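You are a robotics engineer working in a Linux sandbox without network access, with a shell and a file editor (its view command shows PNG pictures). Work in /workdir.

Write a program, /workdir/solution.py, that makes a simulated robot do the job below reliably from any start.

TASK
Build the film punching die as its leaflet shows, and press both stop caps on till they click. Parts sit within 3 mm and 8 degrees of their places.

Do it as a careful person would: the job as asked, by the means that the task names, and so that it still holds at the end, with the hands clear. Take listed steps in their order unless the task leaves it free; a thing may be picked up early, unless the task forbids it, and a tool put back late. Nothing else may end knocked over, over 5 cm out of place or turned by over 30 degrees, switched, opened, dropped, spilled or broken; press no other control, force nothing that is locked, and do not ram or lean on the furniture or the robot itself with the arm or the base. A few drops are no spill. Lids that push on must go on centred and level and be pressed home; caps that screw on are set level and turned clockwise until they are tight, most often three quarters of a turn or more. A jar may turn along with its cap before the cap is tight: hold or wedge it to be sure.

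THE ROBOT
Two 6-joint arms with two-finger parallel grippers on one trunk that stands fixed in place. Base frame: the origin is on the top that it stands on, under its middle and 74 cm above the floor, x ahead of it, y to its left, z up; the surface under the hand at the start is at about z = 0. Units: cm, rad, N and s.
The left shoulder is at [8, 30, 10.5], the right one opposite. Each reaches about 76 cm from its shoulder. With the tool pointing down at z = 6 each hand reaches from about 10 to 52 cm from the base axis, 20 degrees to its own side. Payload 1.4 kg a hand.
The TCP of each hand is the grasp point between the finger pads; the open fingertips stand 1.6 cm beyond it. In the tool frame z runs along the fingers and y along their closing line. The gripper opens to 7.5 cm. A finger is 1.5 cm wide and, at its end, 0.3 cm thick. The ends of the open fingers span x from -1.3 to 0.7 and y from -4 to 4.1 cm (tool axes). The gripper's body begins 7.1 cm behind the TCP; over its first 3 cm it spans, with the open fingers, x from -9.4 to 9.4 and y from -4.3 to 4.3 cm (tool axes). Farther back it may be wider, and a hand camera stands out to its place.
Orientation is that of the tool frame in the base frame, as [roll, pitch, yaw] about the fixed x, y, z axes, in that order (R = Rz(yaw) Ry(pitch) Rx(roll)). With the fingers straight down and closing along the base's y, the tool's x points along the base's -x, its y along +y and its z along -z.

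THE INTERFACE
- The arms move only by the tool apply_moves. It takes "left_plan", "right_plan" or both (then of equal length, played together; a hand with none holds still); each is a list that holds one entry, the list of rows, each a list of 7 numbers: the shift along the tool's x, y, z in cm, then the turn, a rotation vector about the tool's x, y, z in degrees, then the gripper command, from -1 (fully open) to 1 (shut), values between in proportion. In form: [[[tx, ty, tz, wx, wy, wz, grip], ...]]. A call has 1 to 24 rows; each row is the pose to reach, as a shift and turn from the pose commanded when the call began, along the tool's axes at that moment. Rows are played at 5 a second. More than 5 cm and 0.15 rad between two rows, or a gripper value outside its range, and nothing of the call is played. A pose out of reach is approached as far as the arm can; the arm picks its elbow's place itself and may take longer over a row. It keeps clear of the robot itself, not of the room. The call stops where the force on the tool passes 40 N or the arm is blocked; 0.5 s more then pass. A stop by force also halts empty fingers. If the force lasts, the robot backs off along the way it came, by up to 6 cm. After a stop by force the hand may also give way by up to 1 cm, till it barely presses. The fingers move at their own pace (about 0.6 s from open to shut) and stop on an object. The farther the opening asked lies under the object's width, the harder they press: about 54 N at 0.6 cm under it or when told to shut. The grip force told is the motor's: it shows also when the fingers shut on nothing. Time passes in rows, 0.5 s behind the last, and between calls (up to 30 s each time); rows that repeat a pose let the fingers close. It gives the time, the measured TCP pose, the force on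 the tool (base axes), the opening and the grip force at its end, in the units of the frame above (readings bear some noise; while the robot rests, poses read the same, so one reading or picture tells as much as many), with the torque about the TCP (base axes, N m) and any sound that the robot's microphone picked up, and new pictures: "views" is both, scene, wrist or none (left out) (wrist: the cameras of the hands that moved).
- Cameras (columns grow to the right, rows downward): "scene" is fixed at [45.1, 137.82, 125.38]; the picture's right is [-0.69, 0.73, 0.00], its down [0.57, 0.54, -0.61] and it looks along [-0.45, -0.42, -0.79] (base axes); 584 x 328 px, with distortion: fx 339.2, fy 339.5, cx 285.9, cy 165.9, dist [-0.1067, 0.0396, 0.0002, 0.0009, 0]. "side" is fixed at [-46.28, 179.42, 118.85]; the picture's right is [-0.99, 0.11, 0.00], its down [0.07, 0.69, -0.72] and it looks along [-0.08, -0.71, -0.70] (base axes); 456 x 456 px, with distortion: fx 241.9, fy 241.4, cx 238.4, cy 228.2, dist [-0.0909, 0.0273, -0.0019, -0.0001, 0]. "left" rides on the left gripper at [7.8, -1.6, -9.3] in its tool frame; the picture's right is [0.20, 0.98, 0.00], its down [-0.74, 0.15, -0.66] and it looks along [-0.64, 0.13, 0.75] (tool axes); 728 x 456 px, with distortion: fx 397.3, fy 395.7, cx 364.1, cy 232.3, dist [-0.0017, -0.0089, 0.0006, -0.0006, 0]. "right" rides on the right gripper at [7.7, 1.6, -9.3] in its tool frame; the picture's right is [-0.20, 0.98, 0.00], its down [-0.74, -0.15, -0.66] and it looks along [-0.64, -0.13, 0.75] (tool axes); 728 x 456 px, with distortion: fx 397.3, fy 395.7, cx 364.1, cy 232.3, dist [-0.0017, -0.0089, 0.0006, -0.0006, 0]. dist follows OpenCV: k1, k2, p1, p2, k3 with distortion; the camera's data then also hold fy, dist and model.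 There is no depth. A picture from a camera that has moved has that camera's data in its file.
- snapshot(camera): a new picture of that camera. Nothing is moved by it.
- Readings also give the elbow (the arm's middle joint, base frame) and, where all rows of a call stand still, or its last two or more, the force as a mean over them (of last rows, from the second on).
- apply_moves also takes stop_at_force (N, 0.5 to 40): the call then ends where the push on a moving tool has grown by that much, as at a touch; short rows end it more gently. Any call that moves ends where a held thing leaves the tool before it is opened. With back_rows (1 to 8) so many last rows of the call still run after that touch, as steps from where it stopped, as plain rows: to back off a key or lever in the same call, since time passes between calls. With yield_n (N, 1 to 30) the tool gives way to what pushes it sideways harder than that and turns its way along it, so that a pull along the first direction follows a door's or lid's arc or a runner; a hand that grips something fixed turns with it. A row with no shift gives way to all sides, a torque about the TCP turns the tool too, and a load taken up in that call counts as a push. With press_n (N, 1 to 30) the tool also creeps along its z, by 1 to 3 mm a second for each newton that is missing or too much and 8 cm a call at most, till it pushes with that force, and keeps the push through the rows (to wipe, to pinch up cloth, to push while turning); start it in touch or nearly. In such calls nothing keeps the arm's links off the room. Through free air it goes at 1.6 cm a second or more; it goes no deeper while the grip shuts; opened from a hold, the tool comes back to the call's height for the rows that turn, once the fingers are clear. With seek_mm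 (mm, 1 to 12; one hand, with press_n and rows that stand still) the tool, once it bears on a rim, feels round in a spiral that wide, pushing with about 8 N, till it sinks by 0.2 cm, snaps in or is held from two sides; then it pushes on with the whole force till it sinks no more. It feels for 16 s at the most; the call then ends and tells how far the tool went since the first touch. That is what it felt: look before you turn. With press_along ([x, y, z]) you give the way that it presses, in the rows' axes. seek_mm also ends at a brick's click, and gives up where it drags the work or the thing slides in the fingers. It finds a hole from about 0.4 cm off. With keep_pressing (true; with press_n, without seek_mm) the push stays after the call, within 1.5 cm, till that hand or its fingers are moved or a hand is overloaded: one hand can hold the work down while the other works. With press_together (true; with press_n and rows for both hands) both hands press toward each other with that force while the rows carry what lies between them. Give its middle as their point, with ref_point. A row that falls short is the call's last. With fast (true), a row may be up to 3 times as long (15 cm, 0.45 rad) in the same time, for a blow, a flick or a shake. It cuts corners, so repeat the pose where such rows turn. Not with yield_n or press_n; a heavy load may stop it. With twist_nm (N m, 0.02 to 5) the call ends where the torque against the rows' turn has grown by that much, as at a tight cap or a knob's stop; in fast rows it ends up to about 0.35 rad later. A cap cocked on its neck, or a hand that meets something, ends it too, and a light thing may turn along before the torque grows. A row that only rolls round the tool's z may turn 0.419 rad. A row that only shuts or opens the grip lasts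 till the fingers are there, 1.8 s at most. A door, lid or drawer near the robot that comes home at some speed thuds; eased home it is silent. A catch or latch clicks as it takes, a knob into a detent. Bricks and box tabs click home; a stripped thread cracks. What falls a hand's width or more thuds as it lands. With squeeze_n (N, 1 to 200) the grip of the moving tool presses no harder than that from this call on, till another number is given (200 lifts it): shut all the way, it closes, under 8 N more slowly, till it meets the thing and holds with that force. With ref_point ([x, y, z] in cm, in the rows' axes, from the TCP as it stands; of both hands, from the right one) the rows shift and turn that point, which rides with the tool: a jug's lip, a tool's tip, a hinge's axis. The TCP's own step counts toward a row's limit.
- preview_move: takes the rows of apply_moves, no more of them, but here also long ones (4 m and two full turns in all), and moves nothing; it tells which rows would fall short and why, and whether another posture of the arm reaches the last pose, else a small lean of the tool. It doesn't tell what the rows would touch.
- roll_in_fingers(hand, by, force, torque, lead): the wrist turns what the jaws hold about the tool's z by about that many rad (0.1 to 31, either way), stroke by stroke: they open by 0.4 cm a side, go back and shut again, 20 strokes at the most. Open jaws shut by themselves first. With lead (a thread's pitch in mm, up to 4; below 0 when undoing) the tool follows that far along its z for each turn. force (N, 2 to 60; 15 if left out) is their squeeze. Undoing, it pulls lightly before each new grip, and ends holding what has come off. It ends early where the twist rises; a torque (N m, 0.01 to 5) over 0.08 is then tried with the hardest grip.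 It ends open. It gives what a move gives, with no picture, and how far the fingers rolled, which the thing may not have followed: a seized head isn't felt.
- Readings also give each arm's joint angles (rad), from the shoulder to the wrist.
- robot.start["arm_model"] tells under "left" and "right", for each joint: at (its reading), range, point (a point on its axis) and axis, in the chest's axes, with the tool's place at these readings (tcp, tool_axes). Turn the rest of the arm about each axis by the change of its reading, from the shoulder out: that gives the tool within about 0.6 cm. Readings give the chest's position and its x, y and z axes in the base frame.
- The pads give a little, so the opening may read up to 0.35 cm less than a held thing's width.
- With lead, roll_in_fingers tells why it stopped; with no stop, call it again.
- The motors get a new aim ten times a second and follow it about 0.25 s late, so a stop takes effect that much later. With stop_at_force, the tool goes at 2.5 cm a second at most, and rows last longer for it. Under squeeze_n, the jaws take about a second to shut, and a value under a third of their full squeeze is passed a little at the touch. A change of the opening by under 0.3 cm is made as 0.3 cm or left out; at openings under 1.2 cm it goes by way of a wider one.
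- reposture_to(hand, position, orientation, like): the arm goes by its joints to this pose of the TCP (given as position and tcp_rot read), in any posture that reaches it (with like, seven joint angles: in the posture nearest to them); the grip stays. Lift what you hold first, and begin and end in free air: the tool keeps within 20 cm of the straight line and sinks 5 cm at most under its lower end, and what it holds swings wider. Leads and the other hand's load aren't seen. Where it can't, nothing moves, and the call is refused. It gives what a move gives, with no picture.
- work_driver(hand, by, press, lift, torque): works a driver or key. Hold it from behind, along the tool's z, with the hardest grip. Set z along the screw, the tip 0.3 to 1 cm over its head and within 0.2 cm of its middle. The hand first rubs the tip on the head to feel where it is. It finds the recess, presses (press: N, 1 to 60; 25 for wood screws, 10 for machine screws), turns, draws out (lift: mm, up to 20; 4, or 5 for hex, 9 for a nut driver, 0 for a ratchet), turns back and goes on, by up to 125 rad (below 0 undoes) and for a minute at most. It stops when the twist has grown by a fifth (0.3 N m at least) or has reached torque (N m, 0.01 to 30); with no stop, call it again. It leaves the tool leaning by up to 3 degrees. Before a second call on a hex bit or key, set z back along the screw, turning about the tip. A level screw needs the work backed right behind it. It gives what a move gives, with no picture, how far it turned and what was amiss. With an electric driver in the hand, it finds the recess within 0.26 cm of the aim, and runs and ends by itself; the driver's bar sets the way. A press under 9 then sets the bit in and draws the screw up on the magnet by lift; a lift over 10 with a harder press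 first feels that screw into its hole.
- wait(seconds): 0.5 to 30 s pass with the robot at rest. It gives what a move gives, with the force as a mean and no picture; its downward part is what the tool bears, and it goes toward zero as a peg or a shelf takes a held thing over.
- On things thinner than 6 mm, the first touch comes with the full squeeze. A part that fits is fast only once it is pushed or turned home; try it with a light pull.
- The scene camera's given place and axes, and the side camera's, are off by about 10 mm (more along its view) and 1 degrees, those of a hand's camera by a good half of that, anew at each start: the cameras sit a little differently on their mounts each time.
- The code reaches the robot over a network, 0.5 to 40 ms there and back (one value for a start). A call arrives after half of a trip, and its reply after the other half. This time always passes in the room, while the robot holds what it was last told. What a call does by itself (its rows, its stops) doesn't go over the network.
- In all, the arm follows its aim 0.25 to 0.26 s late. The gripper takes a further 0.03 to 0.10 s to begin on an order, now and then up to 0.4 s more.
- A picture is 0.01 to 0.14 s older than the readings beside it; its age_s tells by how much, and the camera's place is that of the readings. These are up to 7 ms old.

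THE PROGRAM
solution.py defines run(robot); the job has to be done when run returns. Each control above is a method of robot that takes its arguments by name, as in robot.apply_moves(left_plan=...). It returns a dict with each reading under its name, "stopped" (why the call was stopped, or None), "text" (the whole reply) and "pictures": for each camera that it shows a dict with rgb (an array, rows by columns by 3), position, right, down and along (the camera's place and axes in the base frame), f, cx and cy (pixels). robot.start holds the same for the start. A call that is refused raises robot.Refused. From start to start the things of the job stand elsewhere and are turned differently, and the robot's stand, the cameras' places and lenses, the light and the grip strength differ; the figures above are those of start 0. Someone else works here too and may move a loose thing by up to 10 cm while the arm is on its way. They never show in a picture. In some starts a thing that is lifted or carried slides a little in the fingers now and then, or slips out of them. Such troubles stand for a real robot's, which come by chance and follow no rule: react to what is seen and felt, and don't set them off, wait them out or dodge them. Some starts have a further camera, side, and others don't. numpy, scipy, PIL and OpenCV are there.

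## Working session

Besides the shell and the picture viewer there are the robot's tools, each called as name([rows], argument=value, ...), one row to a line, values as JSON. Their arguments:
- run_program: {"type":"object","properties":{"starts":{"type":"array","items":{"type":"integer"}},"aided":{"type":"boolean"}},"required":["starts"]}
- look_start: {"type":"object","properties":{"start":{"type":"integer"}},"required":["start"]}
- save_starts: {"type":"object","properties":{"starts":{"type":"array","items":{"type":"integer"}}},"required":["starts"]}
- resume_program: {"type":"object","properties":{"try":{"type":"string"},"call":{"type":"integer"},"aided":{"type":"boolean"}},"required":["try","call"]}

Start 0 reads:
time_s: 0.0
left_position: [39.76, 29.62, 11.67]
left_tcp_rot: [-3.136, -0.013, 3.14]
left_ft_force: [-0.6, 0.0, 0.2]
left_moment: [0.01, -0.02, 0.03]
left_gripper_width: 7.49
left_finger_force: 0.1
left_joint angles: [0.009, 0.44, 0.0, 1.321, 1.393, 1.566, 0.007]
left_elbow: [19.19, 29.9, 34.39]
right_position: [39.69, -29.62, 12.18]
right_tcp_rot: [3.137, -0.025, -3.14]
right_ft_force: [0.5, 0.0, -0.7]
right_moment: [0.0, -0.02, -0.01]
right_gripper_width: 7.49
right_finger_force: 0.1
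right_joint angles: [0.007, 0.452, 0.0, 1.286, 1.428, 1.566, 0.007]
right_elbow: [19.5, -29.88, 34.3]
chest position: [0.02, -0.01, 10.5]
chest axes: [[1.0, 0.0, 0.0], [0.0, 1.0, 0.0], [0.0, 0.0, 1.0]]
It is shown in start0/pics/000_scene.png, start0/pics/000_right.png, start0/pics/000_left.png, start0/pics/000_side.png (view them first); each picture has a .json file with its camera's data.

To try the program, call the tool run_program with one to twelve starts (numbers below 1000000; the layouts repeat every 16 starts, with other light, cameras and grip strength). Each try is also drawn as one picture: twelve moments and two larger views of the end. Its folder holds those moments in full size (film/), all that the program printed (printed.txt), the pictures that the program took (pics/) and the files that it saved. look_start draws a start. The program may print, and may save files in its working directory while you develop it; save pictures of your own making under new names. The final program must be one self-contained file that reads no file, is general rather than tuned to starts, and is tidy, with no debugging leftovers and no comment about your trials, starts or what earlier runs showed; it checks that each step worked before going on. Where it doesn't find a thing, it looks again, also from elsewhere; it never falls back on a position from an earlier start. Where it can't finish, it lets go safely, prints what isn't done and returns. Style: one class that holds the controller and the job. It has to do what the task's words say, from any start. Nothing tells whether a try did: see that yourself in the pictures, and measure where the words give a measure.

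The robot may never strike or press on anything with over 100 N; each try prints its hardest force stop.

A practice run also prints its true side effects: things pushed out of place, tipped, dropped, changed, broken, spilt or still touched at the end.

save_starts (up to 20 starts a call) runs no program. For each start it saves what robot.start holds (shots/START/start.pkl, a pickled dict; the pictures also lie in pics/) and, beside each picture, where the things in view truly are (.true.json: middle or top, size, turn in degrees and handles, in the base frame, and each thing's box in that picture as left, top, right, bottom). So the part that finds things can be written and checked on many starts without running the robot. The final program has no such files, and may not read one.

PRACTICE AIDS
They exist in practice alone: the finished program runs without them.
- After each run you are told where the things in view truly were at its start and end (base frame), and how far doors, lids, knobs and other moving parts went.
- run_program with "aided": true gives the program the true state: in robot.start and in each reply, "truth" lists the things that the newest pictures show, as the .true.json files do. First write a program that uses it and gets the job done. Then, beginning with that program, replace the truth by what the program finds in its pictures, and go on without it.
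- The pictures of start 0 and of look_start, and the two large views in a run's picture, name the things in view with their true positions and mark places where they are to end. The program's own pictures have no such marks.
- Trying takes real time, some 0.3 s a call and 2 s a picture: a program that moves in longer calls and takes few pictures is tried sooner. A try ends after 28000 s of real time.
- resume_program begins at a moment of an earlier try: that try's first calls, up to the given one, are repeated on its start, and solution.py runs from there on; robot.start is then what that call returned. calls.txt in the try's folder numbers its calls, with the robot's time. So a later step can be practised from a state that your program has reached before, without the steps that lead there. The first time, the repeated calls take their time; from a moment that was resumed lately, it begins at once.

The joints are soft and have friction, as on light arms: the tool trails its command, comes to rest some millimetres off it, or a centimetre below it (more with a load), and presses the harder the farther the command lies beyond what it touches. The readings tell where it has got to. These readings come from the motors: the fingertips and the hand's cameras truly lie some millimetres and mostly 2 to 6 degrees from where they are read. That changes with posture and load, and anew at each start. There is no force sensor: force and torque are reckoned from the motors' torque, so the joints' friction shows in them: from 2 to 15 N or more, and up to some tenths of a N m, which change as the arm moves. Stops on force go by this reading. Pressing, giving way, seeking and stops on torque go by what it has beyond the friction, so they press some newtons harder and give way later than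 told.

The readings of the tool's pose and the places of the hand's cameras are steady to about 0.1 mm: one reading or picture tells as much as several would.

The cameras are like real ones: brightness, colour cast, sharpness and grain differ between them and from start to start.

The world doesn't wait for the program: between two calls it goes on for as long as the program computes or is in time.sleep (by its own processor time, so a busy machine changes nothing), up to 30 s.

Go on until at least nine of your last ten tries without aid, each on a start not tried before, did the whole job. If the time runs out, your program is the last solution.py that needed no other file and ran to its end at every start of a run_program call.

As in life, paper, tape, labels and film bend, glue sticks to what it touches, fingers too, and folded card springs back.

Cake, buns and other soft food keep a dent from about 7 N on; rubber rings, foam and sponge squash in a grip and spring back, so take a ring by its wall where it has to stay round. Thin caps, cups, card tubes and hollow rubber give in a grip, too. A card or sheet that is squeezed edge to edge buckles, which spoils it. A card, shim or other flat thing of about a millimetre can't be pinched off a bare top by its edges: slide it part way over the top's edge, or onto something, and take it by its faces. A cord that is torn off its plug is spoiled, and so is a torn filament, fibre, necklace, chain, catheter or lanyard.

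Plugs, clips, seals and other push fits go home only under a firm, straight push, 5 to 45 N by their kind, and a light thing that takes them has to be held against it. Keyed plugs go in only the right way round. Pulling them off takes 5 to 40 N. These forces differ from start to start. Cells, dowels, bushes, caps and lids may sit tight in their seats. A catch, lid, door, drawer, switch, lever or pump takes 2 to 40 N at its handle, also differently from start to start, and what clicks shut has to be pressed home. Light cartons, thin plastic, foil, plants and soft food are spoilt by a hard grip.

```bash
cd /workdir; ls -laR . | head -50; cat start0/pics/*.json; nproc; free -g; python3 -V
```

```text
.:
total 16
drwxr-xr-x  4 agent agent 4096 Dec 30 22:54 .
drwxr-xr-x 22 root  root  4096 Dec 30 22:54 ..
drwxr-xr-x  2 agent agent 4096 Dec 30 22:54 pics
drwxr-xr-x  3 agent agent 4096 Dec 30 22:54 start0

./pics:
total 8
drwxr-xr-x 2 agent agent 4096 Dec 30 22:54 .
drwxr-xr-x 4 agent agent 4096 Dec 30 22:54 ..

./start0:
total 12
drwxr-xr-x 3 agent agent 4096 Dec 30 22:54 .
drwxr-xr-x 4 agent agent 4096 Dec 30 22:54 ..
drwxr-xr-x 2 agent agent 4096 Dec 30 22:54 pics

./start0/pics:
total 1460
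drwxr-xr-x 2 agent agent   4096 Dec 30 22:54 .
drwxr-xr-x 3 agent agent   4096 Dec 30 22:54 ..
-rw-r--r-- 1 agent agent    275 Jan  1  1970 000_left.json
-rw-r--r-- 1 agent agent 350958 Jan  1  1970 000_left.png
-rw-r--r-- 1 agent agent    275 Jan  1  1970 000_right.json
-rw-r--r-- 1 agent agent 413662 Jan  1  1970 000_right.png
-rw-r--r-- 1 agent agent    273 Jan  1  1970 000_scene.json
-rw-r--r-- 1 agent agent 358477 Jan  1  1970 000_scene.png
-rw-r--r-- 1 agent agent    277 Jan  1  1970 000_side.json
-rw-r--r-- 1 agent agent 342130 Jan  1  1970 000_side.png
{"position": [32.14, 28.16, 21.12], "right": [-0.2004, 0.9797, -0.0013], "down": [0.7469, 0.1536, 0.6469], "along": [0.634, 0.1288, -0.7625], "f": 397.3, "cx": 364.1, "cy": 232.3, "fy": 395.7, "dist": [-0.0017, -0.0089, 0.0006, -0.0006, 0], "model": "radial", "age_s": 0.025}{"position": [32.16, -28.06, 21.64], "right": [0.203, 0.9792, 0.0007], "down": [0.7548, -0.1569, 0.6369], "along": [0.6237, -0.1287, -0.771], "f": 397.3, "cx": 364.1, "cy": 232.3, "fy": 395.7, "dist": [-0.0017, -0.0089, 0.0006, -0.0006, 0], "model": "radial", "age_s": 0.036}{"position": [45.1, 137.82, 125.38], "right": [-0.6882, 0.7256, 0.0], "down": [0.573, 0.5434, -0.6135], "along": [-0.4451, -0.4222, -0.7897], "f": 339.2, "cx": 285.9, "cy": 165.9, "fy": 339.5, "dist": [-0.1067, 0.0396, 0.0002, 0.0009, 0], "model": "radial", "age_s": 0.101}{"position": [-46.28, 179.42, 118.85], "right": [-0.9943, 0.1062, 0.0], "down": [0.0738, 0.6912, -0.7188], "along": [-0.0763, -0.7148, -0.6952], "f": 241.9, "cx": 238.4, "cy": 228.2, "fy": 241.4, "dist": [-0.0909, 0.0273, -0.0019, -0.0001, 0], "model": "radial", "age_s": 0.09}2
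               total        used        free      shared  buff/cache   available
Mem:               3           0           3           0           0           3
Swap:              0           0           0
Python 3.13.15
```

View /workdir/start0/pics/000_scene.png

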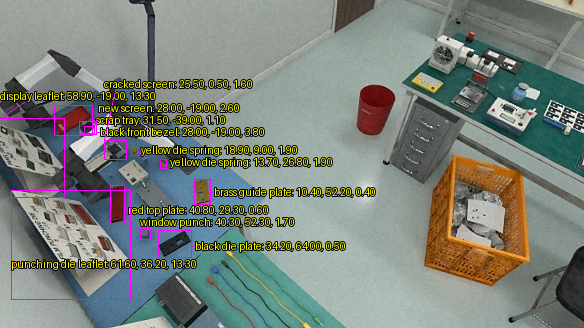

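View /workdir/start0/pics/000_right.png

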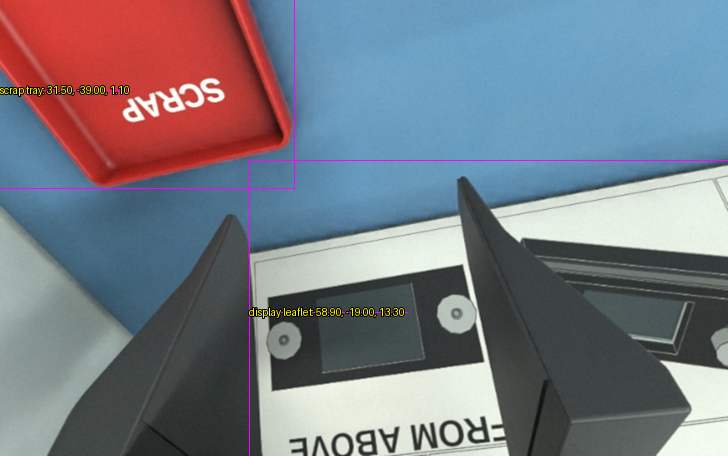

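View /workdir/start0/pics/000_left.png

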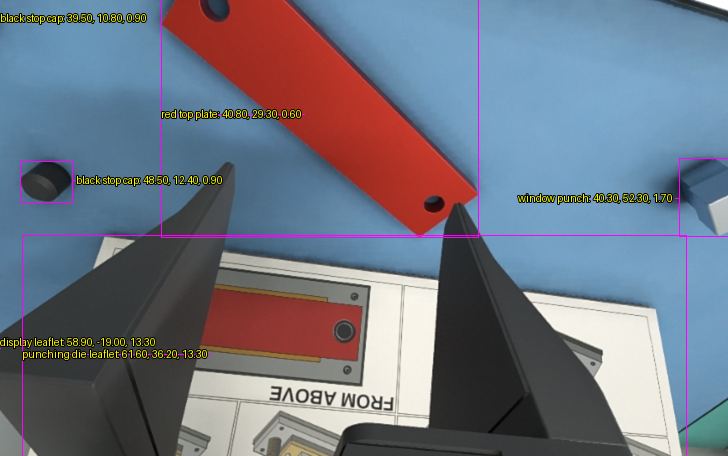

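View /workdir/start0/pics/000_side.png

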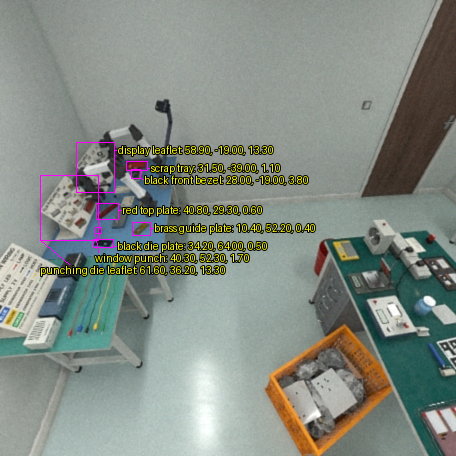

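save_starts(starts=[0,1,2,3,4,5,6,7,8,9,10,11,12,13,14,15])

```text
shots/0: start.pkl, pics/000_scene.true.json, pics/000_right.true.json, pics/000_left.true.json, pics/000_side.true.json
shots/1: start.pkl, pics/000_scene.true.json, pics/000_right.true.json, pics/000_left.true.json, pics/000_side.true.json
shots/2: start.pkl, pics/000_scene.true.json, pics/000_right.true.json, pics/000_left.true.json, pics/000_side.true.json
shots/3: start.pkl, pics/000_scene.true.json, pics/000_right.true.json, pics/000_left.true.json, pics/000_side.true.json
shots/4: start.pkl, pics/000_scene.true.json, pics/000_right.true.json, pics/000_left.true.json, pics/000_side.true.json
shots/5: start.pkl, pics/000_scene.true.json, pics/000_right.true.json, pics/000_left.true.json, pics/000_side.true.json
shots/6: start.pkl, pics/000_scene.true.json, pics/000_right.true.json, pics/000_left.true.json, pics/000_side.true.json
shots/7: start.pkl, pics/000_scene.true.json, pics/000_right.true.json, pics/000_left.true.json, pics/000_side.true.json
shots/8: start.pkl, pics/000_scene.true.json, pics/000_right.true.json, pics/000_left.true.json, pics/000_side.true.json
shots/9: start.pkl, pics/000_scene.true.json, pics/000_right.true.json, pics/000_left.true.json, pics/000_side.true.json
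shots/10: start.pkl, pics/000_scene.true.json, pics/000_right.true.json, pics/000_left.true.json, pics/000_side.true.json
shots/11: start.pkl, pics/000_scene.true.json, pics/000_right.true.json, pics/000_left.true.json, pics/000_side.true.json
shots/12: start.pkl, pics/000_scene.true.json, pics/000_right.true.json, pics/000_left.true.json, pics/000_side.true.json
shots/13: start.pkl, pics/000_scene.true.json, pics/000_right.true.json, pics/000_left.true.json, pics/000_side.true.json
shots/14: start.pkl, pics/000_scene.true.json, pics/000_right.true.json, pics/000_left.true.json, pics/000_side.true.json
shots/15: start.pkl, pics/000_scene.true.json, pics/000_right.true.json, pics/000_left.true.json, pics/000_side.true.json
```

```bash
cd /workdir; ls shots/0/pics; for f in shots/0/pics/*.true.json; do echo $f; cat $f; echo; done; python3 -c "
import pickle
s=pickle.load(open('shots/0/start.pkl','rb'))
for k,v in s.items():
    if k=='pictures':
        for c,p in v.items(): print(c,{a:(b if a!='rgb' else b.shape) for a,b in p.items()})
    else: print(k,v)
"; pip list 2>/dev/null
```

```text
000_left.json
000_left.png
000_left.true.json
000_right.json
000_right.png
000_right.true.json
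000_scene.json
000_scene.png
000_scene.true.json
000_side.json
000_side.png
000_side.true.json
shots/0/pics/000_left.true.json
{"time_s": 0.0, "things": [{"name": "black die plate", "centre": [34.2, 64.0, 0.5], "size": [12.0, 5.6, 1.0], "yaw": 168.0, "tilt": 0, "foot_top_z": [0.0, 1.0]}, {"name": "brass guide plate", "centre": [10.4, 52.2, 0.4], "size": [12.0, 5.6, 0.8], "yaw": 57.0, "tilt": 0, "foot_top_z": [0.0, 0.8]}, {"name": "red top plate", "centre": [40.8, 29.3, 0.6], "size": [18.4, 4.8, 1.2], "yaw": 58.0, "tilt": 0, "foot_top_z": [0.0, 1.2], "box": [161, -4, 478, 237]}, {"name": "window punch", "centre": [40.3, 52.3, 1.7], "size": [3.0, 2.6, 3.3], "yaw": 51.0, "tilt": 0, "foot_top_z": [0.0, 3.3], "box": [679, 158, 743, 236]}, {"name": "yellow die spring", "centre": [13.7, 26.8, 1.9], "size": [2.1, 2.1, 3.8], "yaw": -72.0, "tilt": 0, "foot_top_z": [0.0, 3.8]}, {"name": "yellow die spring", "centre": [18.9, 9.0, 1.9], "size": [2.1, 2.1, 3.8], "yaw": 141.0, "tilt": 0, "foot_top_z": [0.0, 3.8]}, {"name": "black stop cap", "centre": [48.5, 12.4, 0.9], "size": [2.0, 2.0, 1.8], "yaw": 107.0, "tilt": 0, "foot_top_z": [0.0, 1.8], "box": [20, 161, 72, 202]}, {"name": "black stop cap", "centre": [39.5, 10.8, 0.9], "size": [2.0, 2.0, 1.8], "yaw": -126.0, "tilt": 0, "foot_top_z": [0.0, 1.8], "box": [-14, 3, -3, 35]}, {"name": "scrap tray", "centre": [31.5, -39.0, 1.1], "size": [12.0, 19.0, 2.2], "yaw": -90.0, "tilt": 0, "foot_top_z": [0.0, 2.2]}, {"name": "black front bezel", "centre": [28.0, -19.0, 3.8], "size": [13.2, 6.0, 0.8], "yaw": -90.0, "tilt": 0, "foot_top_z": [3.4, 4.2]}, {"name": "new screen", "centre": [28.0, -19.0, 2.6], "size": [12.8, 5.2, 0.8], "yaw": -90.0, "tilt": 0, "foot_top_z": [2.2, 3.0]}, {"name": "display leaflet", "centre": [58.9, -19.0, 13.3], "size":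 [42.0, 19.3, 26.5], "yaw": -90.0, "tilt": 0, "foot_top_z": [0.0, 26.5], "box": [-16, 338, -12, 347]}, {"name": "punching die leaflet", "centre": [61.6, 36.2, 13.3], "size": [42.0, 19.3, 26.5], "yaw": -88.0, "tilt": 0, "foot_top_z": [0.0, 26.5], "box": [22, 235, 686, 468]}, {"name": "cracked screen", "centre": [25.5, 0.5, 1.6], "size": [12.8, 5.2, 0.8], "yaw": -87.0, "tilt": 0, "foot_top_z": [1.2, 2.0]}]}
shots/0/pics/000_right.true.json
{"time_s": 0.0, "things": [{"name": "black die plate", "centre": [34.2, 64.0, 0.5], "size": [12.0, 5.6, 1.0], "yaw": 168.0, "tilt": 0, "foot_top_z": [0.0, 1.0]}, {"name": "brass guide plate", "centre": [10.4, 52.2, 0.4], "size": [12.0, 5.6, 0.8], "yaw": 57.0, "tilt": 0, "foot_top_z": [0.0, 0.8]}, {"name": "red top plate", "centre": [40.8, 29.3, 0.6], "size": [18.4, 4.8, 1.2], "yaw": 58.0, "tilt": 0, "foot_top_z": [0.0, 1.2]}, {"name": "window punch", "centre": [40.3, 52.3, 1.7], "size": [3.0, 2.6, 3.3], "yaw": 51.0, "tilt": 0, "foot_top_z": [0.0, 3.3]}, {"name": "yellow die spring", "centre": [13.7, 26.8, 1.9], "size": [2.1, 2.1, 3.8], "yaw": -72.0, "tilt": 0, "foot_top_z": [0.0, 3.8]}, {"name": "yellow die spring", "centre": [18.9, 9.0, 1.9], "size": [2.1, 2.1, 3.8], "yaw": 141.0, "tilt": 0, "foot_top_z": [0.0, 3.8]}, {"name": "black stop cap", "centre": [48.5, 12.4, 0.9], "size": [2.0, 2.0, 1.8], "yaw": 107.0, "tilt": 0, "foot_top_z": [0.0, 1.8]}, {"name": "black stop cap", "centre": [39.5, 10.8, 0.9], "size": [2.0, 2.0, 1.8], "yaw": -126.0, "tilt": 0, "foot_top_z": [0.0, 1.8]}, {"name": "scrap tray", "centre": [31.5, -39.0, 1.1], "size": [12.0, 19.0, 2.2], "yaw": -90.0, "tilt": 0, "foot_top_z": [0.0, 2.2], "box": [-16, -5, 294, 188]}, {"name": "black front bezel", "centre": [28.0, -19.0, 3.8], "size": [13.2, 6.0, 0.8], "yaw": -90.0, "tilt":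 0, "foot_top_z": [3.4, 4.2]}, {"name": "new screen", "centre": [28.0, -19.0, 2.6], "size": [12.8, 5.2, 0.8], "yaw": -90.0, "tilt": 0, "foot_top_z": [2.2, 3.0]}, {"name": "display leaflet", "centre": [58.9, -19.0, 13.3], "size": [42.0, 19.3, 26.5], "yaw": -90.0, "tilt": 0, "foot_top_z": [0.0, 26.5], "box": [249, 160, 743, 470]}, {"name": "punching die leaflet", "centre": [61.6, 36.2, 13.3], "size": [42.0, 19.3, 26.5], "yaw": -88.0, "tilt": 0, "foot_top_z": [0.0, 26.5]}, {"name": "cracked screen", "centre": [25.5, 0.5, 1.6], "size": [12.8, 5.2, 0.8], "yaw": -87.0, "tilt": 0, "foot_top_z": [1.2, 2.0]}]}
shots/0/pics/000_scene.true.json
{"time_s": 0.0, "things": [{"name": "black die plate", "centre": [34.2, 64.0, 0.5], "size": [12.0, 5.6, 1.0], "yaw": 168.0, "tilt": 0, "foot_top_z": [0.0, 1.0], "box": [158, 230, 191, 257]}, {"name": "brass guide plate", "centre": [10.4, 52.2, 0.4], "size": [12.0, 5.6, 0.8], "yaw": 57.0, "tilt": 0, "foot_top_z": [0.0, 0.8], "box": [194, 179, 210, 204]}, {"name": "red top plate", "centre": [40.8, 29.3, 0.6], "size": [18.4, 4.8, 1.2], "yaw": 58.0, "tilt": 0, "foot_top_z": [0.0, 1.2], "box": [110, 185, 124, 223]}, {"name": "window punch", "centre": [40.3, 52.3, 1.7], "size": [3.0, 2.6, 3.3], "yaw": 51.0, "tilt": 0, "foot_top_z": [0.0, 3.3], "box": [140, 228, 150, 239]}, {"name": "yellow die spring", "centre": [13.7, 26.8, 1.9], "size": [2.1, 2.1, 3.8], "yaw": -72.0, "tilt": 0, "foot_top_z": [0.0, 3.8], "box": [160, 159, 166, 168]}, {"name": "yellow die spring", "centre": [18.9, 9.0, 1.9], "size": [2.1, 2.1, 3.8], "yaw": 141.0, "tilt": 0, "foot_top_z": [0.0, 3.8], "box": [131, 147, 137, 155]}, {"name": "black stop cap", "centre": [48.5, 12.4, 0.9], "size": [2.0, 2.0, 1.8], "yaw": 107.0, "tilt": 0, "foot_top_z": [0.0, 1.8]}, {"name": "black stop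 cap", "centre": [39.5, 10.8, 0.9], "size": [2.0, 2.0, 1.8], "yaw": -126.0, "tilt": 0, "foot_top_z": [0.0, 1.8]}, {"name": "scrap tray", "centre": [31.5, -39.0, 1.1], "size": [12.0, 19.0, 2.2], "yaw": -90.0, "tilt": 0, "foot_top_z": [0.0, 2.2], "box": [54, 105, 92, 135]}, {"name": "black front bezel", "centre": [28.0, -19.0, 3.8], "size": [13.2, 6.0, 0.8], "yaw": -90.0, "tilt": 0, "foot_top_z": [3.4, 4.2], "box": [79, 121, 96, 134]}, {"name": "new screen", "centre": [28.0, -19.0, 2.6], "size": [12.8, 5.2, 0.8], "yaw": -90.0, "tilt": 0, "foot_top_z": [2.2, 3.0], "box": [84, 126, 94, 133]}, {"name": "display leaflet", "centre": [58.9, -19.0, 13.3], "size": [42.0, 19.3, 26.5], "yaw": -90.0, "tilt": 0, "foot_top_z": [0.0, 26.5], "box": [-15, 118, 64, 197]}, {"name": "punching die leaflet", "centre": [61.6, 36.2, 13.3], "size": [42.0, 19.3, 26.5], "yaw": -88.0, "tilt": 0, "foot_top_z": [0.0, 26.5], "box": [11, 190, 130, 299]}, {"name": "cracked screen", "centre": [25.5, 0.5, 1.6], "size": [12.8, 5.2, 0.8], "yaw": -87.0, "tilt": 0, "foot_top_z": [1.2, 2.0], "box": [104, 140, 126, 159]}]}
shots/0/pics/000_side.true.json
{"time_s": 0.0, "things": [{"name": "black die plate", "centre": [34.2, 64.0, 0.5], "size": [12.0, 5.6, 1.0], "yaw": 168.0, "tilt": 0, "foot_top_z": [0.0, 1.0], "box": [93, 239, 113, 247]}, {"name": "brass guide plate", "centre": [10.4, 52.2, 0.4], "size": [12.0, 5.6, 0.8], "yaw": 57.0, "tilt": 0, "foot_top_z": [0.0, 0.8], "box": [132, 222, 150, 235]}, {"name": "red top plate", "centre": [40.8, 29.3, 0.6], "size": [18.4, 4.8, 1.2], "yaw": 58.0, "tilt": 0, "foot_top_z": [0.0, 1.2], "box": [96, 203, 118, 219]}, {"name": "window punch", "centre": [40.3, 52.3, 1.7], "size": [3.0, 2.6, 3.3], "yaw": 51.0, "tilt": 0, "foot_top_z": [0.0, 3.3], "box": [95, 227, 101, 233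]}, {"name": "yellow die spring", "centre": [13.7, 26.8, 1.9], "size": [2.1, 2.1, 3.8], "yaw": -72.0, "tilt": 0, "foot_top_z": [0.0, 3.8]}, {"name": "yellow die spring", "centre": [18.9, 9.0, 1.9], "size": [2.1, 2.1, 3.8], "yaw": 141.0, "tilt": 0, "foot_top_z": [0.0, 3.8]}, {"name": "black stop cap", "centre": [48.5, 12.4, 0.9], "size": [2.0, 2.0, 1.8], "yaw": 107.0, "tilt": 0, "foot_top_z": [0.0, 1.8]}, {"name": "black stop cap", "centre": [39.5, 10.8, 0.9], "size": [2.0, 2.0, 1.8], "yaw": -126.0, "tilt": 0, "foot_top_z": [0.0, 1.8]}, {"name": "scrap tray", "centre": [31.5, -39.0, 1.1], "size": [12.0, 19.0, 2.2], "yaw": -90.0, "tilt": 0, "foot_top_z": [0.0, 2.2], "box": [126, 161, 147, 170]}, {"name": "black front bezel", "centre": [28.0, -19.0, 3.8], "size": [13.2, 6.0, 0.8], "yaw": -90.0, "tilt": 0, "foot_top_z": [3.4, 4.2], "box": [131, 169, 140, 178]}, {"name": "new screen", "centre": [28.0, -19.0, 2.6], "size": [12.8, 5.2, 0.8], "yaw": -90.0, "tilt": 0, "foot_top_z": [2.2, 3.0]}, {"name": "display leaflet", "centre": [58.9, -19.0, 13.3], "size": [42.0, 19.3, 26.5], "yaw": -90.0, "tilt": 0, "foot_top_z": [0.0, 26.5], "box": [76, 142, 114, 192]}, {"name": "punching die leaflet", "centre": [61.6, 36.2, 13.3], "size": [42.0, 19.3, 26.5], "yaw": -88.0, "tilt": 0, "foot_top_z": [0.0, 26.5], "box": [40, 175, 98, 240]}, {"name": "cracked screen", "centre": [25.5, 0.5, 1.6], "size": [12.8, 5.2, 0.8], "yaw": -87.0, "tilt": 0, "foot_top_z": [1.2, 2.0]}]}
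stopped None
text time_s: 0.0
left_position: [39.76, 29.62, 11.67]
left_tcp_rot: [-3.136, -0.013, 3.14]
left_ft_force: [-0.6, 0.0, 0.2]
left_moment: [0.01, -0.02, 0.03]
left_gripper_width: 7.49
left_finger_force: 0.1
left_joint angles: [0.009, 0.44, 0.0, 1.321, 1.393, 1.566, 0.007]
left_elbow: [19.19, 29.9, 34.39]
right_position: [39.69, -29.62, 12.18]
right_tcp_rot: [3.137, -0.025, -3.14]
right_ft_force: [0.5, 0.0, -0.7]
right_moment: [0.0, -0.02, -0.01]
right_gripper_width: 7.49
right_finger_force: 0.1
right_joint angles: [0.007, 0.452, 0.0, 1.286, 1.428, 1.566, 0.007]
right_elbow: [19.5, -29.88, 34.3]
chest position: [0.02, -0.01, 10.5]
chest axes: [[1.0, 0.0, 0.0], [0.0, 1.0, 0.0], [0.0, 0.0, 1.0]]
time_s 0.0
left_position [39.76, 29.62, 11.67]
left_tcp_rot [-3.136, -0.013, 3.14]
left_ft_force [-0.6, 0.0, 0.2]
left_moment [0.01, -0.02, 0.03]
left_gripper_width 7.49
left_finger_force 0.1
left_joint angles [0.009, 0.44, 0.0, 1.321, 1.393, 1.566, 0.007]
left_elbow [19.19, 29.9, 34.39]
right_position [39.69, -29.62, 12.18]
right_tcp_rot [3.137, -0.025, -3.14]
right_ft_force [0.5, 0.0, -0.7]
right_moment [0.0, -0.02, -0.01]
right_gripper_width 7.49
right_finger_force 0.1
right_joint angles [0.007, 0.452, 0.0, 1.286, 1.428, 1.566, 0.007]
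right_elbow [19.5, -29.88, 34.3]
chest position [0.02, -0.01, 10.5]
chest axes [[1.0, 0.0, 0.0], [0.0, 1.0, 0.0], [0.0, 0.0, 1.0]]
scene {'position': array([ 45.1 , 137.82, 125.38]), 'right': array([-0.6882,  0.7256,  0.    ]), 'down': array([ 0.573 ,  0.5434, -0.6135]), 'along': array([-0.4451, -0.4222, -0.7897]), 'f': 339.2, 'cx': 285.9, 'cy': 165.9, 'fy': 339.5, 'dist': array([-0.1067,  0.0396,  0.0002,  0.0009,  0.    ]), 'model': 'radial', 'age_s': 0.101, 'rgb': (328, 584, 3)}
right {'position': array([ 32.16, -28.06,  21.64]), 'right': array([2.030e-01, 9.792e-01, 7.000e-04]), 'down': array([ 0.7548, -0.1569,  0.6369]), 'along': array([ 0.6237, -0.1287, -0.771 ]), 'f': 397.3, 'cx': 364.1, 'cy': 232.3, 'fy': 395.7, 'dist': array([-0.0017, -0.0089,  0.0006, -0.0006,  0.    ]), 'model': 'radial', 'age_s': 0.036, 'rgb': (456, 728, 3)}
left {'position': array([32.14, 28.16, 21.12]), 'right': array([-0.2004,  0.9797, -0.0013]), 'down': array([0.7469, 0.1536, 0.6469]), 'along': array([ 0.634 ,  0.1288, -0.7625]), 'f': 397.3, 'cx': 364.1, 'cy': 232.3, 'fy': 395.7, 'dist': array([-0.0017, -0.0089,  0.0006, -0.0006,  0.    ]), 'model': 'radial', 'age_s': 0.025, 'rgb': (456, 728, 3)}
side {'position': array([-46.28, 179.42, 118.85]), 'right': array([-0.9943,  0.1062,  0.    ]), 'down': array([ 0.0738,  0.6912, -0.7188]), 'along': array([-0.0763, -0.7148, -0.6952]), 'f': 241.9, 'cx': 238.4, 'cy': 228.2, 'fy': 241.4, 'dist': array([-0.0909,  0.0273, -0.0019, -0.0001,  0.    ]), 'model': 'radial', 'age_s': 0.09, 'rgb': (456, 456, 3)}
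arm_model {'left': {'at': [0.0082, 0.44, 0.00017, 1.32069, 1.39207, 1.56643, 0.00716], 'range': [[-2.58309, 3.01942], [-1.53589, 2.05949], [0.0, 0.0], [0.03491, 3.05433], [-1.53589, 1.53589], [0.03491, 3.10669], [-2.05949, 2.05949]], 'point': [[6.0, 30.0, -4.09], [8.0, 29.98, 0.0], [8.0, 29.98, 0.0], [19.25, 29.89, 23.89], [44.44, 29.69, 25.15], [48.3, 29.66, 17.71], [44.31, 29.67, 14.22]], 'axis': [[0.0, 0.0, -1.0], [0.0081, 1.0, 0.0], [0.0, 0.0, 0.0], [0.0081, 1.0, 0.0], [0.0081, 1.0, 0.0], [0.9999, -0.0081, -0.0113], [0.0114, 0.0044, 0.9999]], 'slides': [False, False, False, False, False, False, False], 'tcp': [39.77, 29.62, 1.17], 'tool_axes': [[-0.9999, 0.0011, 0.0114], [0.001, 1.0, -0.0044], [-0.0114, -0.0044, -0.9999]]}, 'right': {'at': [0.0075, 0.45152, 0.0, 1.28613, 1.42855, 1.56539, 0.00611], 'range': [[-2.58309, 3.01942], [-1.53589, 2.05949], [0.0, 0.0], [0.03491, 3.05433], [-1.53589, 1.53589], [0.03491, 3.10669], [-2.05949, 2.05949]], 'point': [[6.0, -30.0, -4.09], [8.0, -29.98, 0.0], [8.0, -29.98, 0.0], [19.52, -29.9, 23.76], [44.67, -29.71, 25.61], [48.44, -29.68, 18.11], [44.41, -29.69, 14.68]], 'axis': [[0.0, 0.0, 1.0], [-0.0075, 1.0, 0.0], [0.0, 0.0, 0.0], [-0.0075, 1.0, 0.0], [-0.0075, 1.0, 0.0], [-0.9997, -0.0075, 0.0245], [-0.0246, 0.0053, -0.9997]], 'slides': [False, False, False, False, False, False, False], 'tcp': [39.68, -29.63, 1.69], 'tool_axes': [[-0.9997, -0.0014, 0.0246], [-0.0013, 1.0, 0.0053], [-0.0246, 0.0053, -0.9997]]}}
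```

```bash
cd /workdir; cat > tools_list.py <<'E'
import json,pickle,numpy as np
for s in range(16):
    t=json.load(open(f'shots/{s}/pics/000_scene.true.json'))
    st=pickle.load(open(f'shots/{s}/start.pkl','rb'))
    print('START',s,[k for k in st if k in('scene','side','left','right')],st['left_position'],st['right_position'],st['chest position'], st['scene']['position'])
    for th in t['things']:
        print('   ',th['name'],th['centre'],th['size'],th['yaw'],th['tilt'])
E
python3 tools_list.py; python3 -c "import cv2,scipy,numpy;print(cv2.__version__,scipy.__version__,numpy.__version__)"; python3 -c "import matplotlib"; python3 -c "import torch"; python3 -c "import sklearn";  python3 -c "import mujoco"; which gcc g++ cc
```

```text
4.12.0 1.16.1 2.3.5Traceback (most recent call last):
  File "/workdir/tools_list.py", line 5, in <module>
    print('START',s,[k for k in st if k in('scene','side','left','right')],st['left_position'],st['right_position'],st['chest position'], st['scene']['position'])
                                                                                                                                          ~~^^^^^^^^^
KeyError: 'scene'
Traceback (most recent call last):
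  File "<string>", line 1, in <module>
    import matplotlib
ModuleNotFoundError: No module named 'matplotlib'
Traceback (most recent call last):
  File "<string>", line 1, in <module>
    import torch
ModuleNotFoundError: No module named 'torch'
Traceback (most recent call last):
  File "<string>", line 1, in <module>
    import sklearn
ModuleNotFoundError: No module named 'sklearn'
which: no gcc in (/usr/local/sbin:/usr/local/bin:/usr/sbin:/usr/bin:/sbin:/bin)
which: no g++ in (/usr/local/sbin:/usr/local/bin:/usr/sbin:/usr/bin:/sbin:/bin)
which: no cc in (/usr/local/sbin:/usr/local/bin:/usr/sbin:/usr/bin:/sbin:/bin)
```

```bash
cd /workdir; cat > tools_list.py <<'E'
import json,pickle,numpy as np
for s in range(16):
    t=json.load(open(f'shots/{s}/pics/000_scene.true.json'))
    st=pickle.load(open(f'shots/{s}/start.pkl','rb'))
    print('START',s,list(st['pictures']),st['left_position'],st['right_position'],st['chest position'], st['pictures']['scene']['position'])
    for th in t['things']:
        print('   ',th['name'],th['centre'],th['size'] if s<2 else '',th['yaw'])
E
python3 tools_list.py
```

```text
START 0 ['scene', 'right', 'left', 'side'] [39.76, 29.62, 11.67] [39.69, -29.62, 12.18] [0.02, -0.01, 10.5] [ 45.1  137.82 125.38]
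    black die plate [34.2, 64.0, 0.5] [12.0, 5.6, 1.0] 168.0
    brass guide plate [10.4, 52.2, 0.4] [12.0, 5.6, 0.8] 57.0
    red top plate [40.8, 29.3, 0.6] [18.4, 4.8, 1.2] 58.0
    window punch [40.3, 52.3, 1.7] [3.0, 2.6, 3.3] 51.0
    yellow die spring [13.7, 26.8, 1.9] [2.1, 2.1, 3.8] -72.0
    yellow die spring [18.9, 9.0, 1.9] [2.1, 2.1, 3.8] 141.0
    black stop cap [48.5, 12.4, 0.9] [2.0, 2.0, 1.8] 107.0
    black stop cap [39.5, 10.8, 0.9] [2.0, 2.0, 1.8] -126.0
    scrap tray [31.5, -39.0, 1.1] [12.0, 19.0, 2.2] -90.0
    black front bezel [28.0, -19.0, 3.8] [13.2, 6.0, 0.8] -90.0
    new screen [28.0, -19.0, 2.6] [12.8, 5.2, 0.8] -90.0
    display leaflet [58.9, -19.0, 13.3] [42.0, 19.3, 26.5] -90.0
    punching die leaflet [61.6, 36.2, 13.3] [42.0, 19.3, 26.5] -88.0
    cracked screen [25.5, 0.5, 1.6] [12.8, 5.2, 0.8] -87.0
START 1 ['scene', 'right', 'left', 'side'] [39.65, 29.69, 12.35] [39.55, -29.67, 12.77] [0.0, 0.0, 10.51] [-134.01  115.02  118.61]
    black die plate [35.2, 36.0, 0.5] [12.0, 5.6, 1.0] 3.0
    brass guide plate [12.7, 6.4, 0.4] [12.0, 5.6, 0.8] -174.0
    red top plate [41.1, 12.6, 0.6] [18.4, 4.8, 1.2] 70.0
    window punch [25.7, 27.8, 1.7] [3.0, 2.6, 3.3] 27.0
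    square punch [16.4, -5.9, 1.7] [1.5, 1.5, 3.3] 11.0
    yellow die spring [36.4, -3.6, 1.9] [2.1, 2.1, 3.8] 118.0
    yellow die spring [36.2, -14.5, 1.9] [2.1, 2.1, 3.8] 96.0
    black stop cap [41.9, -2.4, 0.9] [2.0, 2.0, 1.8] -146.0
    black stop cap [14.8, -13.5, 0.9] [2.0, 2.0, 1.8] -162.0
    cracked screen [25.5, -29.5, 1.6] [12.8, 5.2, 0.8] -87.0
    silver thumb nut [28.0, -43.4, 4.9] [2.4, 2.4, 1.5] -90.0
    black front bezel [28.0, -49.0, 3.8] [13.2, 6.0, 0.8] -90.0
    clear cover window [28.0, -49.0, 3.2] [13.0, 5.6, 0.4] -90.0
    new screen [28.0, -49.0, 2.6] [12.8, 5.2, 0.8] -90.0
    panel back case [28.0, -49.0, 2.9] [13.2, 6.0, 4.5] -90.0
    display leaflet [58.9, -49.0, 13.3] [42.0, 19.3, 26.5] -90.0
START 2 ['scene', 'right', 'left', 'side'] [39.81, 29.6, 11.88] [39.68, -29.69, 12.19] [-0.0, 0.0, 10.52] [-146.44  138.44  159.24]
    black die plate [36.4, 55.6, 0.5]  81.0
    brass guide plate [15.8, 46.7, 0.4]  17.0
    red top plate [38.5, 33.1, 0.6]  -88.0
    window punch [38.3, 19.4, 1.7]  -102.0
    square punch [14.9, 28.3, 1.7]  -124.0
    yellow die spring [43.6, 2.2, 1.9]  -87.0
    yellow die spring [48.3, 23.4, 1.9]  -82.0
    black stop cap [16.6, 10.4, 0.9]  55.0
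    black stop cap [42.9, 20.6, 0.9]  -64.0
    black front bezel [28.0, -29.0, 3.8]  -90.0
    silver thumb nut [28.0, -23.4, 4.9]  -90.0
    display leaflet [58.9, -29.0, 13.3]  -90.0
    punching die leaflet [62.2, 37.5, 13.3]  -90.0
    scrap tray [31.5, -49.0, 1.1]  -90.0
    cracked screen [25.5, -9.5, 1.6]  -87.0
START 3 ['scene', 'right', 'left', 'side'] [39.69, 29.66, 11.73] [39.58, -29.7, 12.28] [0.01, -0.0, 10.5] [-120.01  -40.85  138.2 ]
    black die plate [13.2, 2.3, 0.5]  140.0
    brass guide plate [34.0, 29.7, 0.4]  168.0
    red top plate [38.5, 11.0, 0.6]  -90.0
    window punch [15.1, 24.4, 1.7]  -78.0
    yellow die spring [46.5, -1.5, 1.9]  104.0
    yellow die spring [19.6, -16.4, 1.9]  -93.0
    black stop cap [47.7, 15.7, 0.9]  -6.0
    cracked screen [25.5, -29.5, 1.6]  -87.0
    silver thumb nut [28.0, -43.4, 4.9]  -90.0
    black front bezel [28.0, -49.0, 3.8]  -90.0
    new screen [28.0, -49.0, 2.6]  -90.0
    panel back case [28.0, -49.0, 2.9]  -90.0
    punching die leaflet [62.3, 17.1, 13.3]  -90.0
    display leaflet [58.9, -49.0, 13.3]  -90.0
    silver thumb nut [28.0, -54.6, 4.9]  -90.0
    scrap tray [31.5, -69.0, 1.1]  -90.0
START 4 ['scene', 'right', 'left', 'side'] [39.71, 29.67, 11.68] [39.67, -29.65, 12.24] [-0.01, 0.01, 10.5] [-135.06  147.08  133.8 ]
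    black die plate [37.5, 20.1, 0.5]  -155.0
    brass guide plate [10.2, 5.5, 0.4]  75.0
    red top plate [38.0, -0.1, 0.6]  -87.0
    window punch [44.0, -20.5, 1.7]  136.0
    square punch [17.7, -2.9, 1.7]  -13.0
    yellow die spring [45.6, 12.1, 1.9]  103.0
    yellow die spring [44.6, -2.8, 1.9]  -173.0
    black stop cap [39.8, -14.5, 0.9]  -137.0
    black stop cap [11.2, -16.3, 0.9]  -41.0
    cracked screen [25.5, -39.5, 1.6]  -87.0
    red plug [34.0, 46.3, 0.6]  180.0
    blue plug [29.9, 44.3, 0.6]  -180.0
    black plug [25.8, 45.5, 0.6]  180.0
    yellow plug [21.7, 43.5, 0.6]  180.0
    silver thumb nut [28.0, -53.4, 4.9]  -90.0
    punching die leaflet [58.3, 6.6, 13.3]  -90.0
START 5 ['scene', 'right', 'left', 'side'] [39.64, 29.61, 11.65] [39.7, -29.65, 12.15] [0.01, 0.0, 10.48] [-111.89  183.04  150.36]
    black die plate [26.0, 60.5, 0.5]  130.0
    brass guide plate [13.0, 45.6, 0.4]  -73.0
    red top plate [38.7, 54.0, 0.6]  -91.0
    window punch [39.0, 26.0, 1.7]  60.0
    yellow die spring [49.0, 12.4, 1.9]  126.0
    black stop cap [39.5, 40.1, 0.9]  122.0
    scrap tray [31.5, -39.0, 1.1]  -90.0
    black front bezel [28.0, -19.0, 3.8]  -90.0
    display leaflet [58.9, -19.0, 13.3]  -90.0
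    punching die leaflet [59.2, 42.2, 13.3]  -82.0
    cracked screen [25.5, 0.5, 1.6]  -87.0
START 6 ['scene', 'right', 'left', 'side'] [39.46, 29.64, 11.72] [39.66, -29.69, 12.23] [0.0, -0.01, 10.49] [-25.82 -60.93 146.96]
    black die plate [38.8, 36.4, 0.5]  89.0
    brass guide plate [21.8, 41.4, 0.4]  65.0
    red top plate [41.8, 12.4, 0.6]  -75.0
    window punch [10.3, 1.1, 1.7]  43.0
    square punch [52.6, -1.3, 1.7]  -123.0
    yellow die spring [33.7, 9.8, 1.9]  46.0
    yellow die spring [5.9, 13.2, 1.9]  15.0
    black stop cap [38.0, 25.1, 0.9]  64.0
    black stop cap [47.1, -7.3, 0.9]  -12.0
    silver thumb nut [28.0, -33.4, 4.9]  -90.0
    black front bezel [28.0, -39.0, 3.8]  -90.0
    cracked screen [25.5, -19.5, 1.6]  -87.0
    punching die leaflet [60.1, 24.2, 13.3]  -96.0
    display leaflet [58.9, -39.0, 13.3]  -90.0
    scrap tray [31.5, -59.0, 1.1]  -90.0
    yellow plug [21.7, 63.5, 0.6]  180.0
START 7 ['scene', 'right', 'left', 'side'] [39.72, 29.67, 11.68] [39.83, -29.7, 12.18] [-0.01, -0.02, 10.5] [-107.78  -48.1   141.45]
    black die plate [32.2, 23.4, 0.5]  108.0
    brass guide plate [17.6, 21.3, 0.4]  164.0
    red top plate [42.7, 3.4, 0.6]  -80.0
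    window punch [40.2, -17.8, 1.7]  -163.0
    pilot punch [47.0, -12.9, 1.7]  24.0
    yellow die spring [14.1, -1.9, 1.9]  38.0
    yellow die spring [20.6, -11.8, 1.9]  4.0
    black stop cap [51.0, -22.3, 0.9]  17.0
    cracked screen [25.5, -39.5, 1.6]  -87.0
    red plug [34.0, 46.3, 0.6]  180.0
    blue plug [29.9, 44.3, 0.6]  -180.0
    silver thumb nut [28.0, -53.4, 4.9]  -90.0
    punching die leaflet [61.3, 9.6, 13.3]  -88.0
    black front bezel [28.0, -59.0, 3.8]  -90.0
    new screen [28.0, -59.0, 2.6]  -90.0
    panel back case [28.0, -59.0, 2.9]  -90.0
START 8 ['scene', 'right', 'left', 'side'] [39.73, 29.68, 11.72] [39.54, -29.65, 12.27] [-0.0, -0.01, 10.49] [-111.49  115.22  126.59]
    black die plate [32.4, 19.5, 0.5]  71.0
    brass guide plate [13.5, 3.7, 0.4]  109.0
    red top plate [43.7, 4.1, 0.6]  -86.0
    window punch [43.2, -33.8, 1.7]  30.0
    yellow die spring [38.7, -20.5, 1.9]  -87.0
    black stop cap [42.5, -23.3, 0.9]  6.0
    cracked screen [25.5, -39.5, 1.6]  -87.0
    red plug [34.0, 46.3, 0.6]  180.0
    blue plug [29.9, 44.3, 0.6]  -180.0
    display leaflet [58.9, -59.0, 13.3]  -90.0
    punching die leaflet [59.6, -0.5, 13.3]  -93.0
    wiring chart [63.9, 65.2, 13.3]  -90.0
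START 9 ['scene', 'right', 'left', 'side'] [39.62, 29.71, 11.71] [39.75, -29.65, 12.18] [0.01, -0.0, 10.49] [ 53.16  72.87 128.03]
    black die plate [34.0, 23.4, 0.5]  -74.0
    brass guide plate [18.0, 19.4, 0.4]  128.0
    red top plate [41.8, 2.8, 0.6]  -72.0
    window punch [38.5, -12.8, 1.7]  -53.0
    yellow die spring [15.6, 5.8, 1.9]  -165.0
    yellow die spring [17.5, -18.1, 1.9]  105.0
    black stop cap [33.2, 2.6, 0.9]  -24.0
    black stop cap [37.1, -20.7, 0.9]  -35.0
    cracked screen [25.5, -39.5, 1.6]  -87.0
    red plug [34.0, 46.3, 0.6]  180.0
    blue plug [29.9, 44.3, 0.6]  -180.0
    black plug [25.8, 45.5, 0.6]  180.0
    yellow plug [21.7, 43.5, 0.6]  180.0
    green plug [17.6, 44.8, 0.6]  180.0
    punching die leaflet [59.2, -3.8, 13.3]  -91.0
    black front bezel [28.0, -59.0, 3.8]  -90.0
START 10 ['scene', 'right', 'left', 'side'] [39.62, 29.67, 11.71] [39.66, -29.67, 12.18] [-0.0, 0.0, 10.52] [ 44.24 -17.85 143.53]
    black die plate [36.0, 55.6, 0.5]  -132.0
    brass guide plate [9.2, 49.2, 0.4]  42.0
    red top plate [40.2, 36.7, 0.6]  110.0
    window punch [17.6, 16.2, 1.7]  128.0
    square punch [51.1, 7.0, 1.7]  -64.0
    yellow die spring [41.1, 18.5, 1.9]  98.0
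    black stop cap [38.1, 23.7, 0.9]  -128.0
    black front bezel [28.0, -29.0, 3.8]  -90.0
    new screen [28.0, -29.0, 2.6]  -90.0
    display leaflet [58.9, -29.0, 13.3]  -90.0
    punching die leaflet [61.0, 32.5, 13.3]  -92.0
    scrap tray [31.5, -49.0, 1.1]  -90.0
    cracked screen [25.5, -9.5, 1.6]  -87.0
START 11 ['scene', 'right', 'left', 'side'] [39.72, 29.68, 10.87] [39.85, -29.63, 12.41] [-0.01, -0.0, 10.52] [-31.77 -58.62 148.66]
    black die plate [41.7, 30.2, 0.5]  -116.0
    brass guide plate [13.8, 7.7, 0.4]  -4.0
    red top plate [29.2, 39.7, 0.6]  93.0
    window punch [33.1, 25.2, 1.7]  -44.0
    yellow die spring [15.8, 18.4, 1.9]  55.0
    yellow die spring [18.8, -2.4, 1.9]  -11.0
    black stop cap [45.2, 15.0, 0.9]  93.0
    cracked screen [25.5, -29.5, 1.6]  -87.0
    silver thumb nut [28.0, -43.4, 4.9]  -90.0
    black front bezel [28.0, -49.0, 3.8]  -90.0
    clear cover window [28.0, -49.0, 3.2]  -90.0
    new screen [28.0, -49.0, 2.6]  -90.0
    panel back case [28.0, -49.0, 2.9]  -90.0
    display leaflet [58.9, -49.0, 13.3]  -90.0
    punching die leaflet [61.1, 10.7, 13.3]  -88.0
    silver thumb nut [28.0, -54.6, 4.9]  -90.0
START 12 ['scene', 'right', 'left', 'side'] [39.58, 29.67, 11.35] [39.86, -29.68, 12.14] [-0.02, -0.01, 10.49] [ 43.69 -33.86 137.57]
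    black die plate [9.7, 47.1, 0.5]  48.0
    brass guide plate [26.7, 53.2, 0.4]  174.0
    red top plate [36.3, 21.0, 0.6]  -90.0
    window punch [52.6, 5.1, 1.7]  48.0
    yellow die spring [45.6, 11.6, 1.9]  -87.0
    yellow die spring [8.5, 10.3, 1.9]  99.0
    black stop cap [36.9, 43.6, 0.9]  -56.0
    black stop cap [36.0, 33.3, 0.9]  103.0
    black front bezel [28.0, -29.0, 3.8]  -90.0
    silver thumb nut [28.0, -34.6, 4.9]  -90.0
    silver thumb nut [28.0, -23.4, 4.9]  -90.0
    display leaflet [58.9, -29.0, 13.3]  -90.0
    punching die leaflet [60.4, 40.1, 13.3]  -92.0
    scrap tray [31.5, -49.0, 1.1]  -90.0
    cracked screen [25.5, -9.5, 1.6]  -87.0
START 13 ['scene', 'right', 'left', 'side'] [39.64, 29.62, 11.86] [39.29, -29.69, 12.43] [-0.01, 0.0, 10.52] [-103.66  -65.01  129.18]
    black die plate [40.8, 20.7, 0.5]  128.0
    brass guide plate [20.4, 31.9, 0.4]  172.0
    red top plate [41.4, -11.6, 0.6]  97.0
    window punch [32.9, -21.1, 1.7]  61.0
    yellow die spring [44.9, 2.4, 1.9]  91.0
    yellow die spring [36.6, 6.3, 1.9]  -160.0
    cracked screen [25.5, -29.5, 1.6]  -87.0
    silver thumb nut [28.0, -43.4, 4.9]  -90.0
    black front bezel [28.0, -49.0, 3.8]  -90.0
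    new screen [28.0, -49.0, 2.6]  -90.0
    panel back case [28.0, -49.0, 2.9]  -90.0
    display leaflet [58.9, -49.0, 13.3]  -90.0
    punching die leaflet [58.8, 9.5, 13.3]  -87.0
    silver thumb nut [28.0, -54.6, 4.9]  -90.0
    scrap tray [31.5, -69.0, 1.1]  -90.0
START 14 ['scene', 'right', 'left', 'side'] [39.57, 29.65, 11.7] [39.67, -29.68, 12.19] [-0.01, 0.02, 10.5] [-81.55 -65.65 139.24]
    black die plate [40.1, 15.8, 0.5]  85.0
    brass guide plate [12.3, 11.3, 0.4]  82.0
    red top plate [23.7, 23.4, 0.6]  83.0
    window punch [43.3, -8.5, 1.7]  -115.0
    yellow die spring [13.1, 0.9, 1.9]  -25.0
    yellow die spring [19.5, -11.2, 1.9]  160.0
    black stop cap [44.0, -17.2, 0.9]  133.0
    cracked screen [25.5, -39.5, 1.6]  -87.0
    red plug [34.0, 46.3, 0.6]  180.0
    silver thumb nut [28.0, -53.4, 4.9]  -90.0
    black front bezel [28.0, -59.0, 3.8]  -90.0
    new screen [28.0, -59.0, 2.6]  -90.0
    panel back case [28.0, -59.0, 2.9]  -90.0
    punching die leaflet [61.1, -1.9, 13.3]  -95.0
    display leaflet [58.9, -59.0, 13.3]  -90.0
    silver thumb nut [28.0, -64.6, 4.9]  -90.0
START 15 ['scene', 'right', 'left', 'side'] [39.69, 29.68, 11.74] [39.69, -29.65, 12.2] [0.0, 0.03, 10.52] [-15.45 -63.59 140.66]
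    black die plate [8.8, 14.6, 0.5]  -2.0
    brass guide plate [28.1, 31.2, 0.4]  -45.0
    red top plate [39.0, 11.5, 0.6]  -89.0
    window punch [44.8, -9.9, 1.7]  39.0
    square punch [39.6, -10.6, 1.7]  173.0
    yellow die spring [45.0, 12.1, 1.9]  90.0
    yellow die spring [13.9, 6.0, 1.9]  44.0
    black stop cap [39.7, -4.7, 0.9]  -168.0
    black stop cap [45.2, 0.5, 0.9]  -24.0
    cracked screen [25.5, -29.5, 1.6]  -87.0
    silver thumb nut [28.0, -43.4, 4.9]  -90.0
    black front bezel [28.0, -49.0, 3.8]  -90.0
    new screen [28.0, -49.0, 2.6]  -90.0
    panel back case [28.0, -49.0, 2.9]  -90.0
    display leaflet [58.9, -49.0, 13.3]  -90.0
    punching die leaflet [59.0, 5.3, 13.3]  -89.0
```

```bash
cd /workdir; mkdir -p v; cat > mont.py <<'E'
import cv2,numpy as np,sys
def mont(files,cols,out,scale=1.0):
    ims=[cv2.imread(f) if isinstance(f,str) else f for f in files]
    ims=[cv2.resize(i,None,fx=scale,fy=scale,interpolation=cv2.INTER_AREA if scale<1 else cv2.INTER_CUBIC) if scale!=1 else i for i in ims]
    h=max(i.shape[0] for i in ims);w=max(i.shape[1] for i in ims)
    rows=(len(ims)+cols-1)//cols
    M=np.zeros((rows*h,cols*w,3),np.uint8)
    for k,i in enumerate(ims):
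        r,c=divmod(k,cols);M[r*h:r*h+i.shape[0],c*w:c*w+i.shape[1]]=i
    cv2.imwrite(out,M)
if __name__=='__main__':
    mont(sys.argv[4:],int(sys.argv[2]),sys.argv[1],float(sys.argv[3]))
E
python3 mont.py v/a.png 3 1 shots/{1,2,3,4,5,6,7,8,9}/pics/000_scene.png; python3 mont.py v/b.png 3 0.8 shots/{1,2,3,4,5,6,7,8,9}/pics/000_left.png
```

```text
(no output)
```

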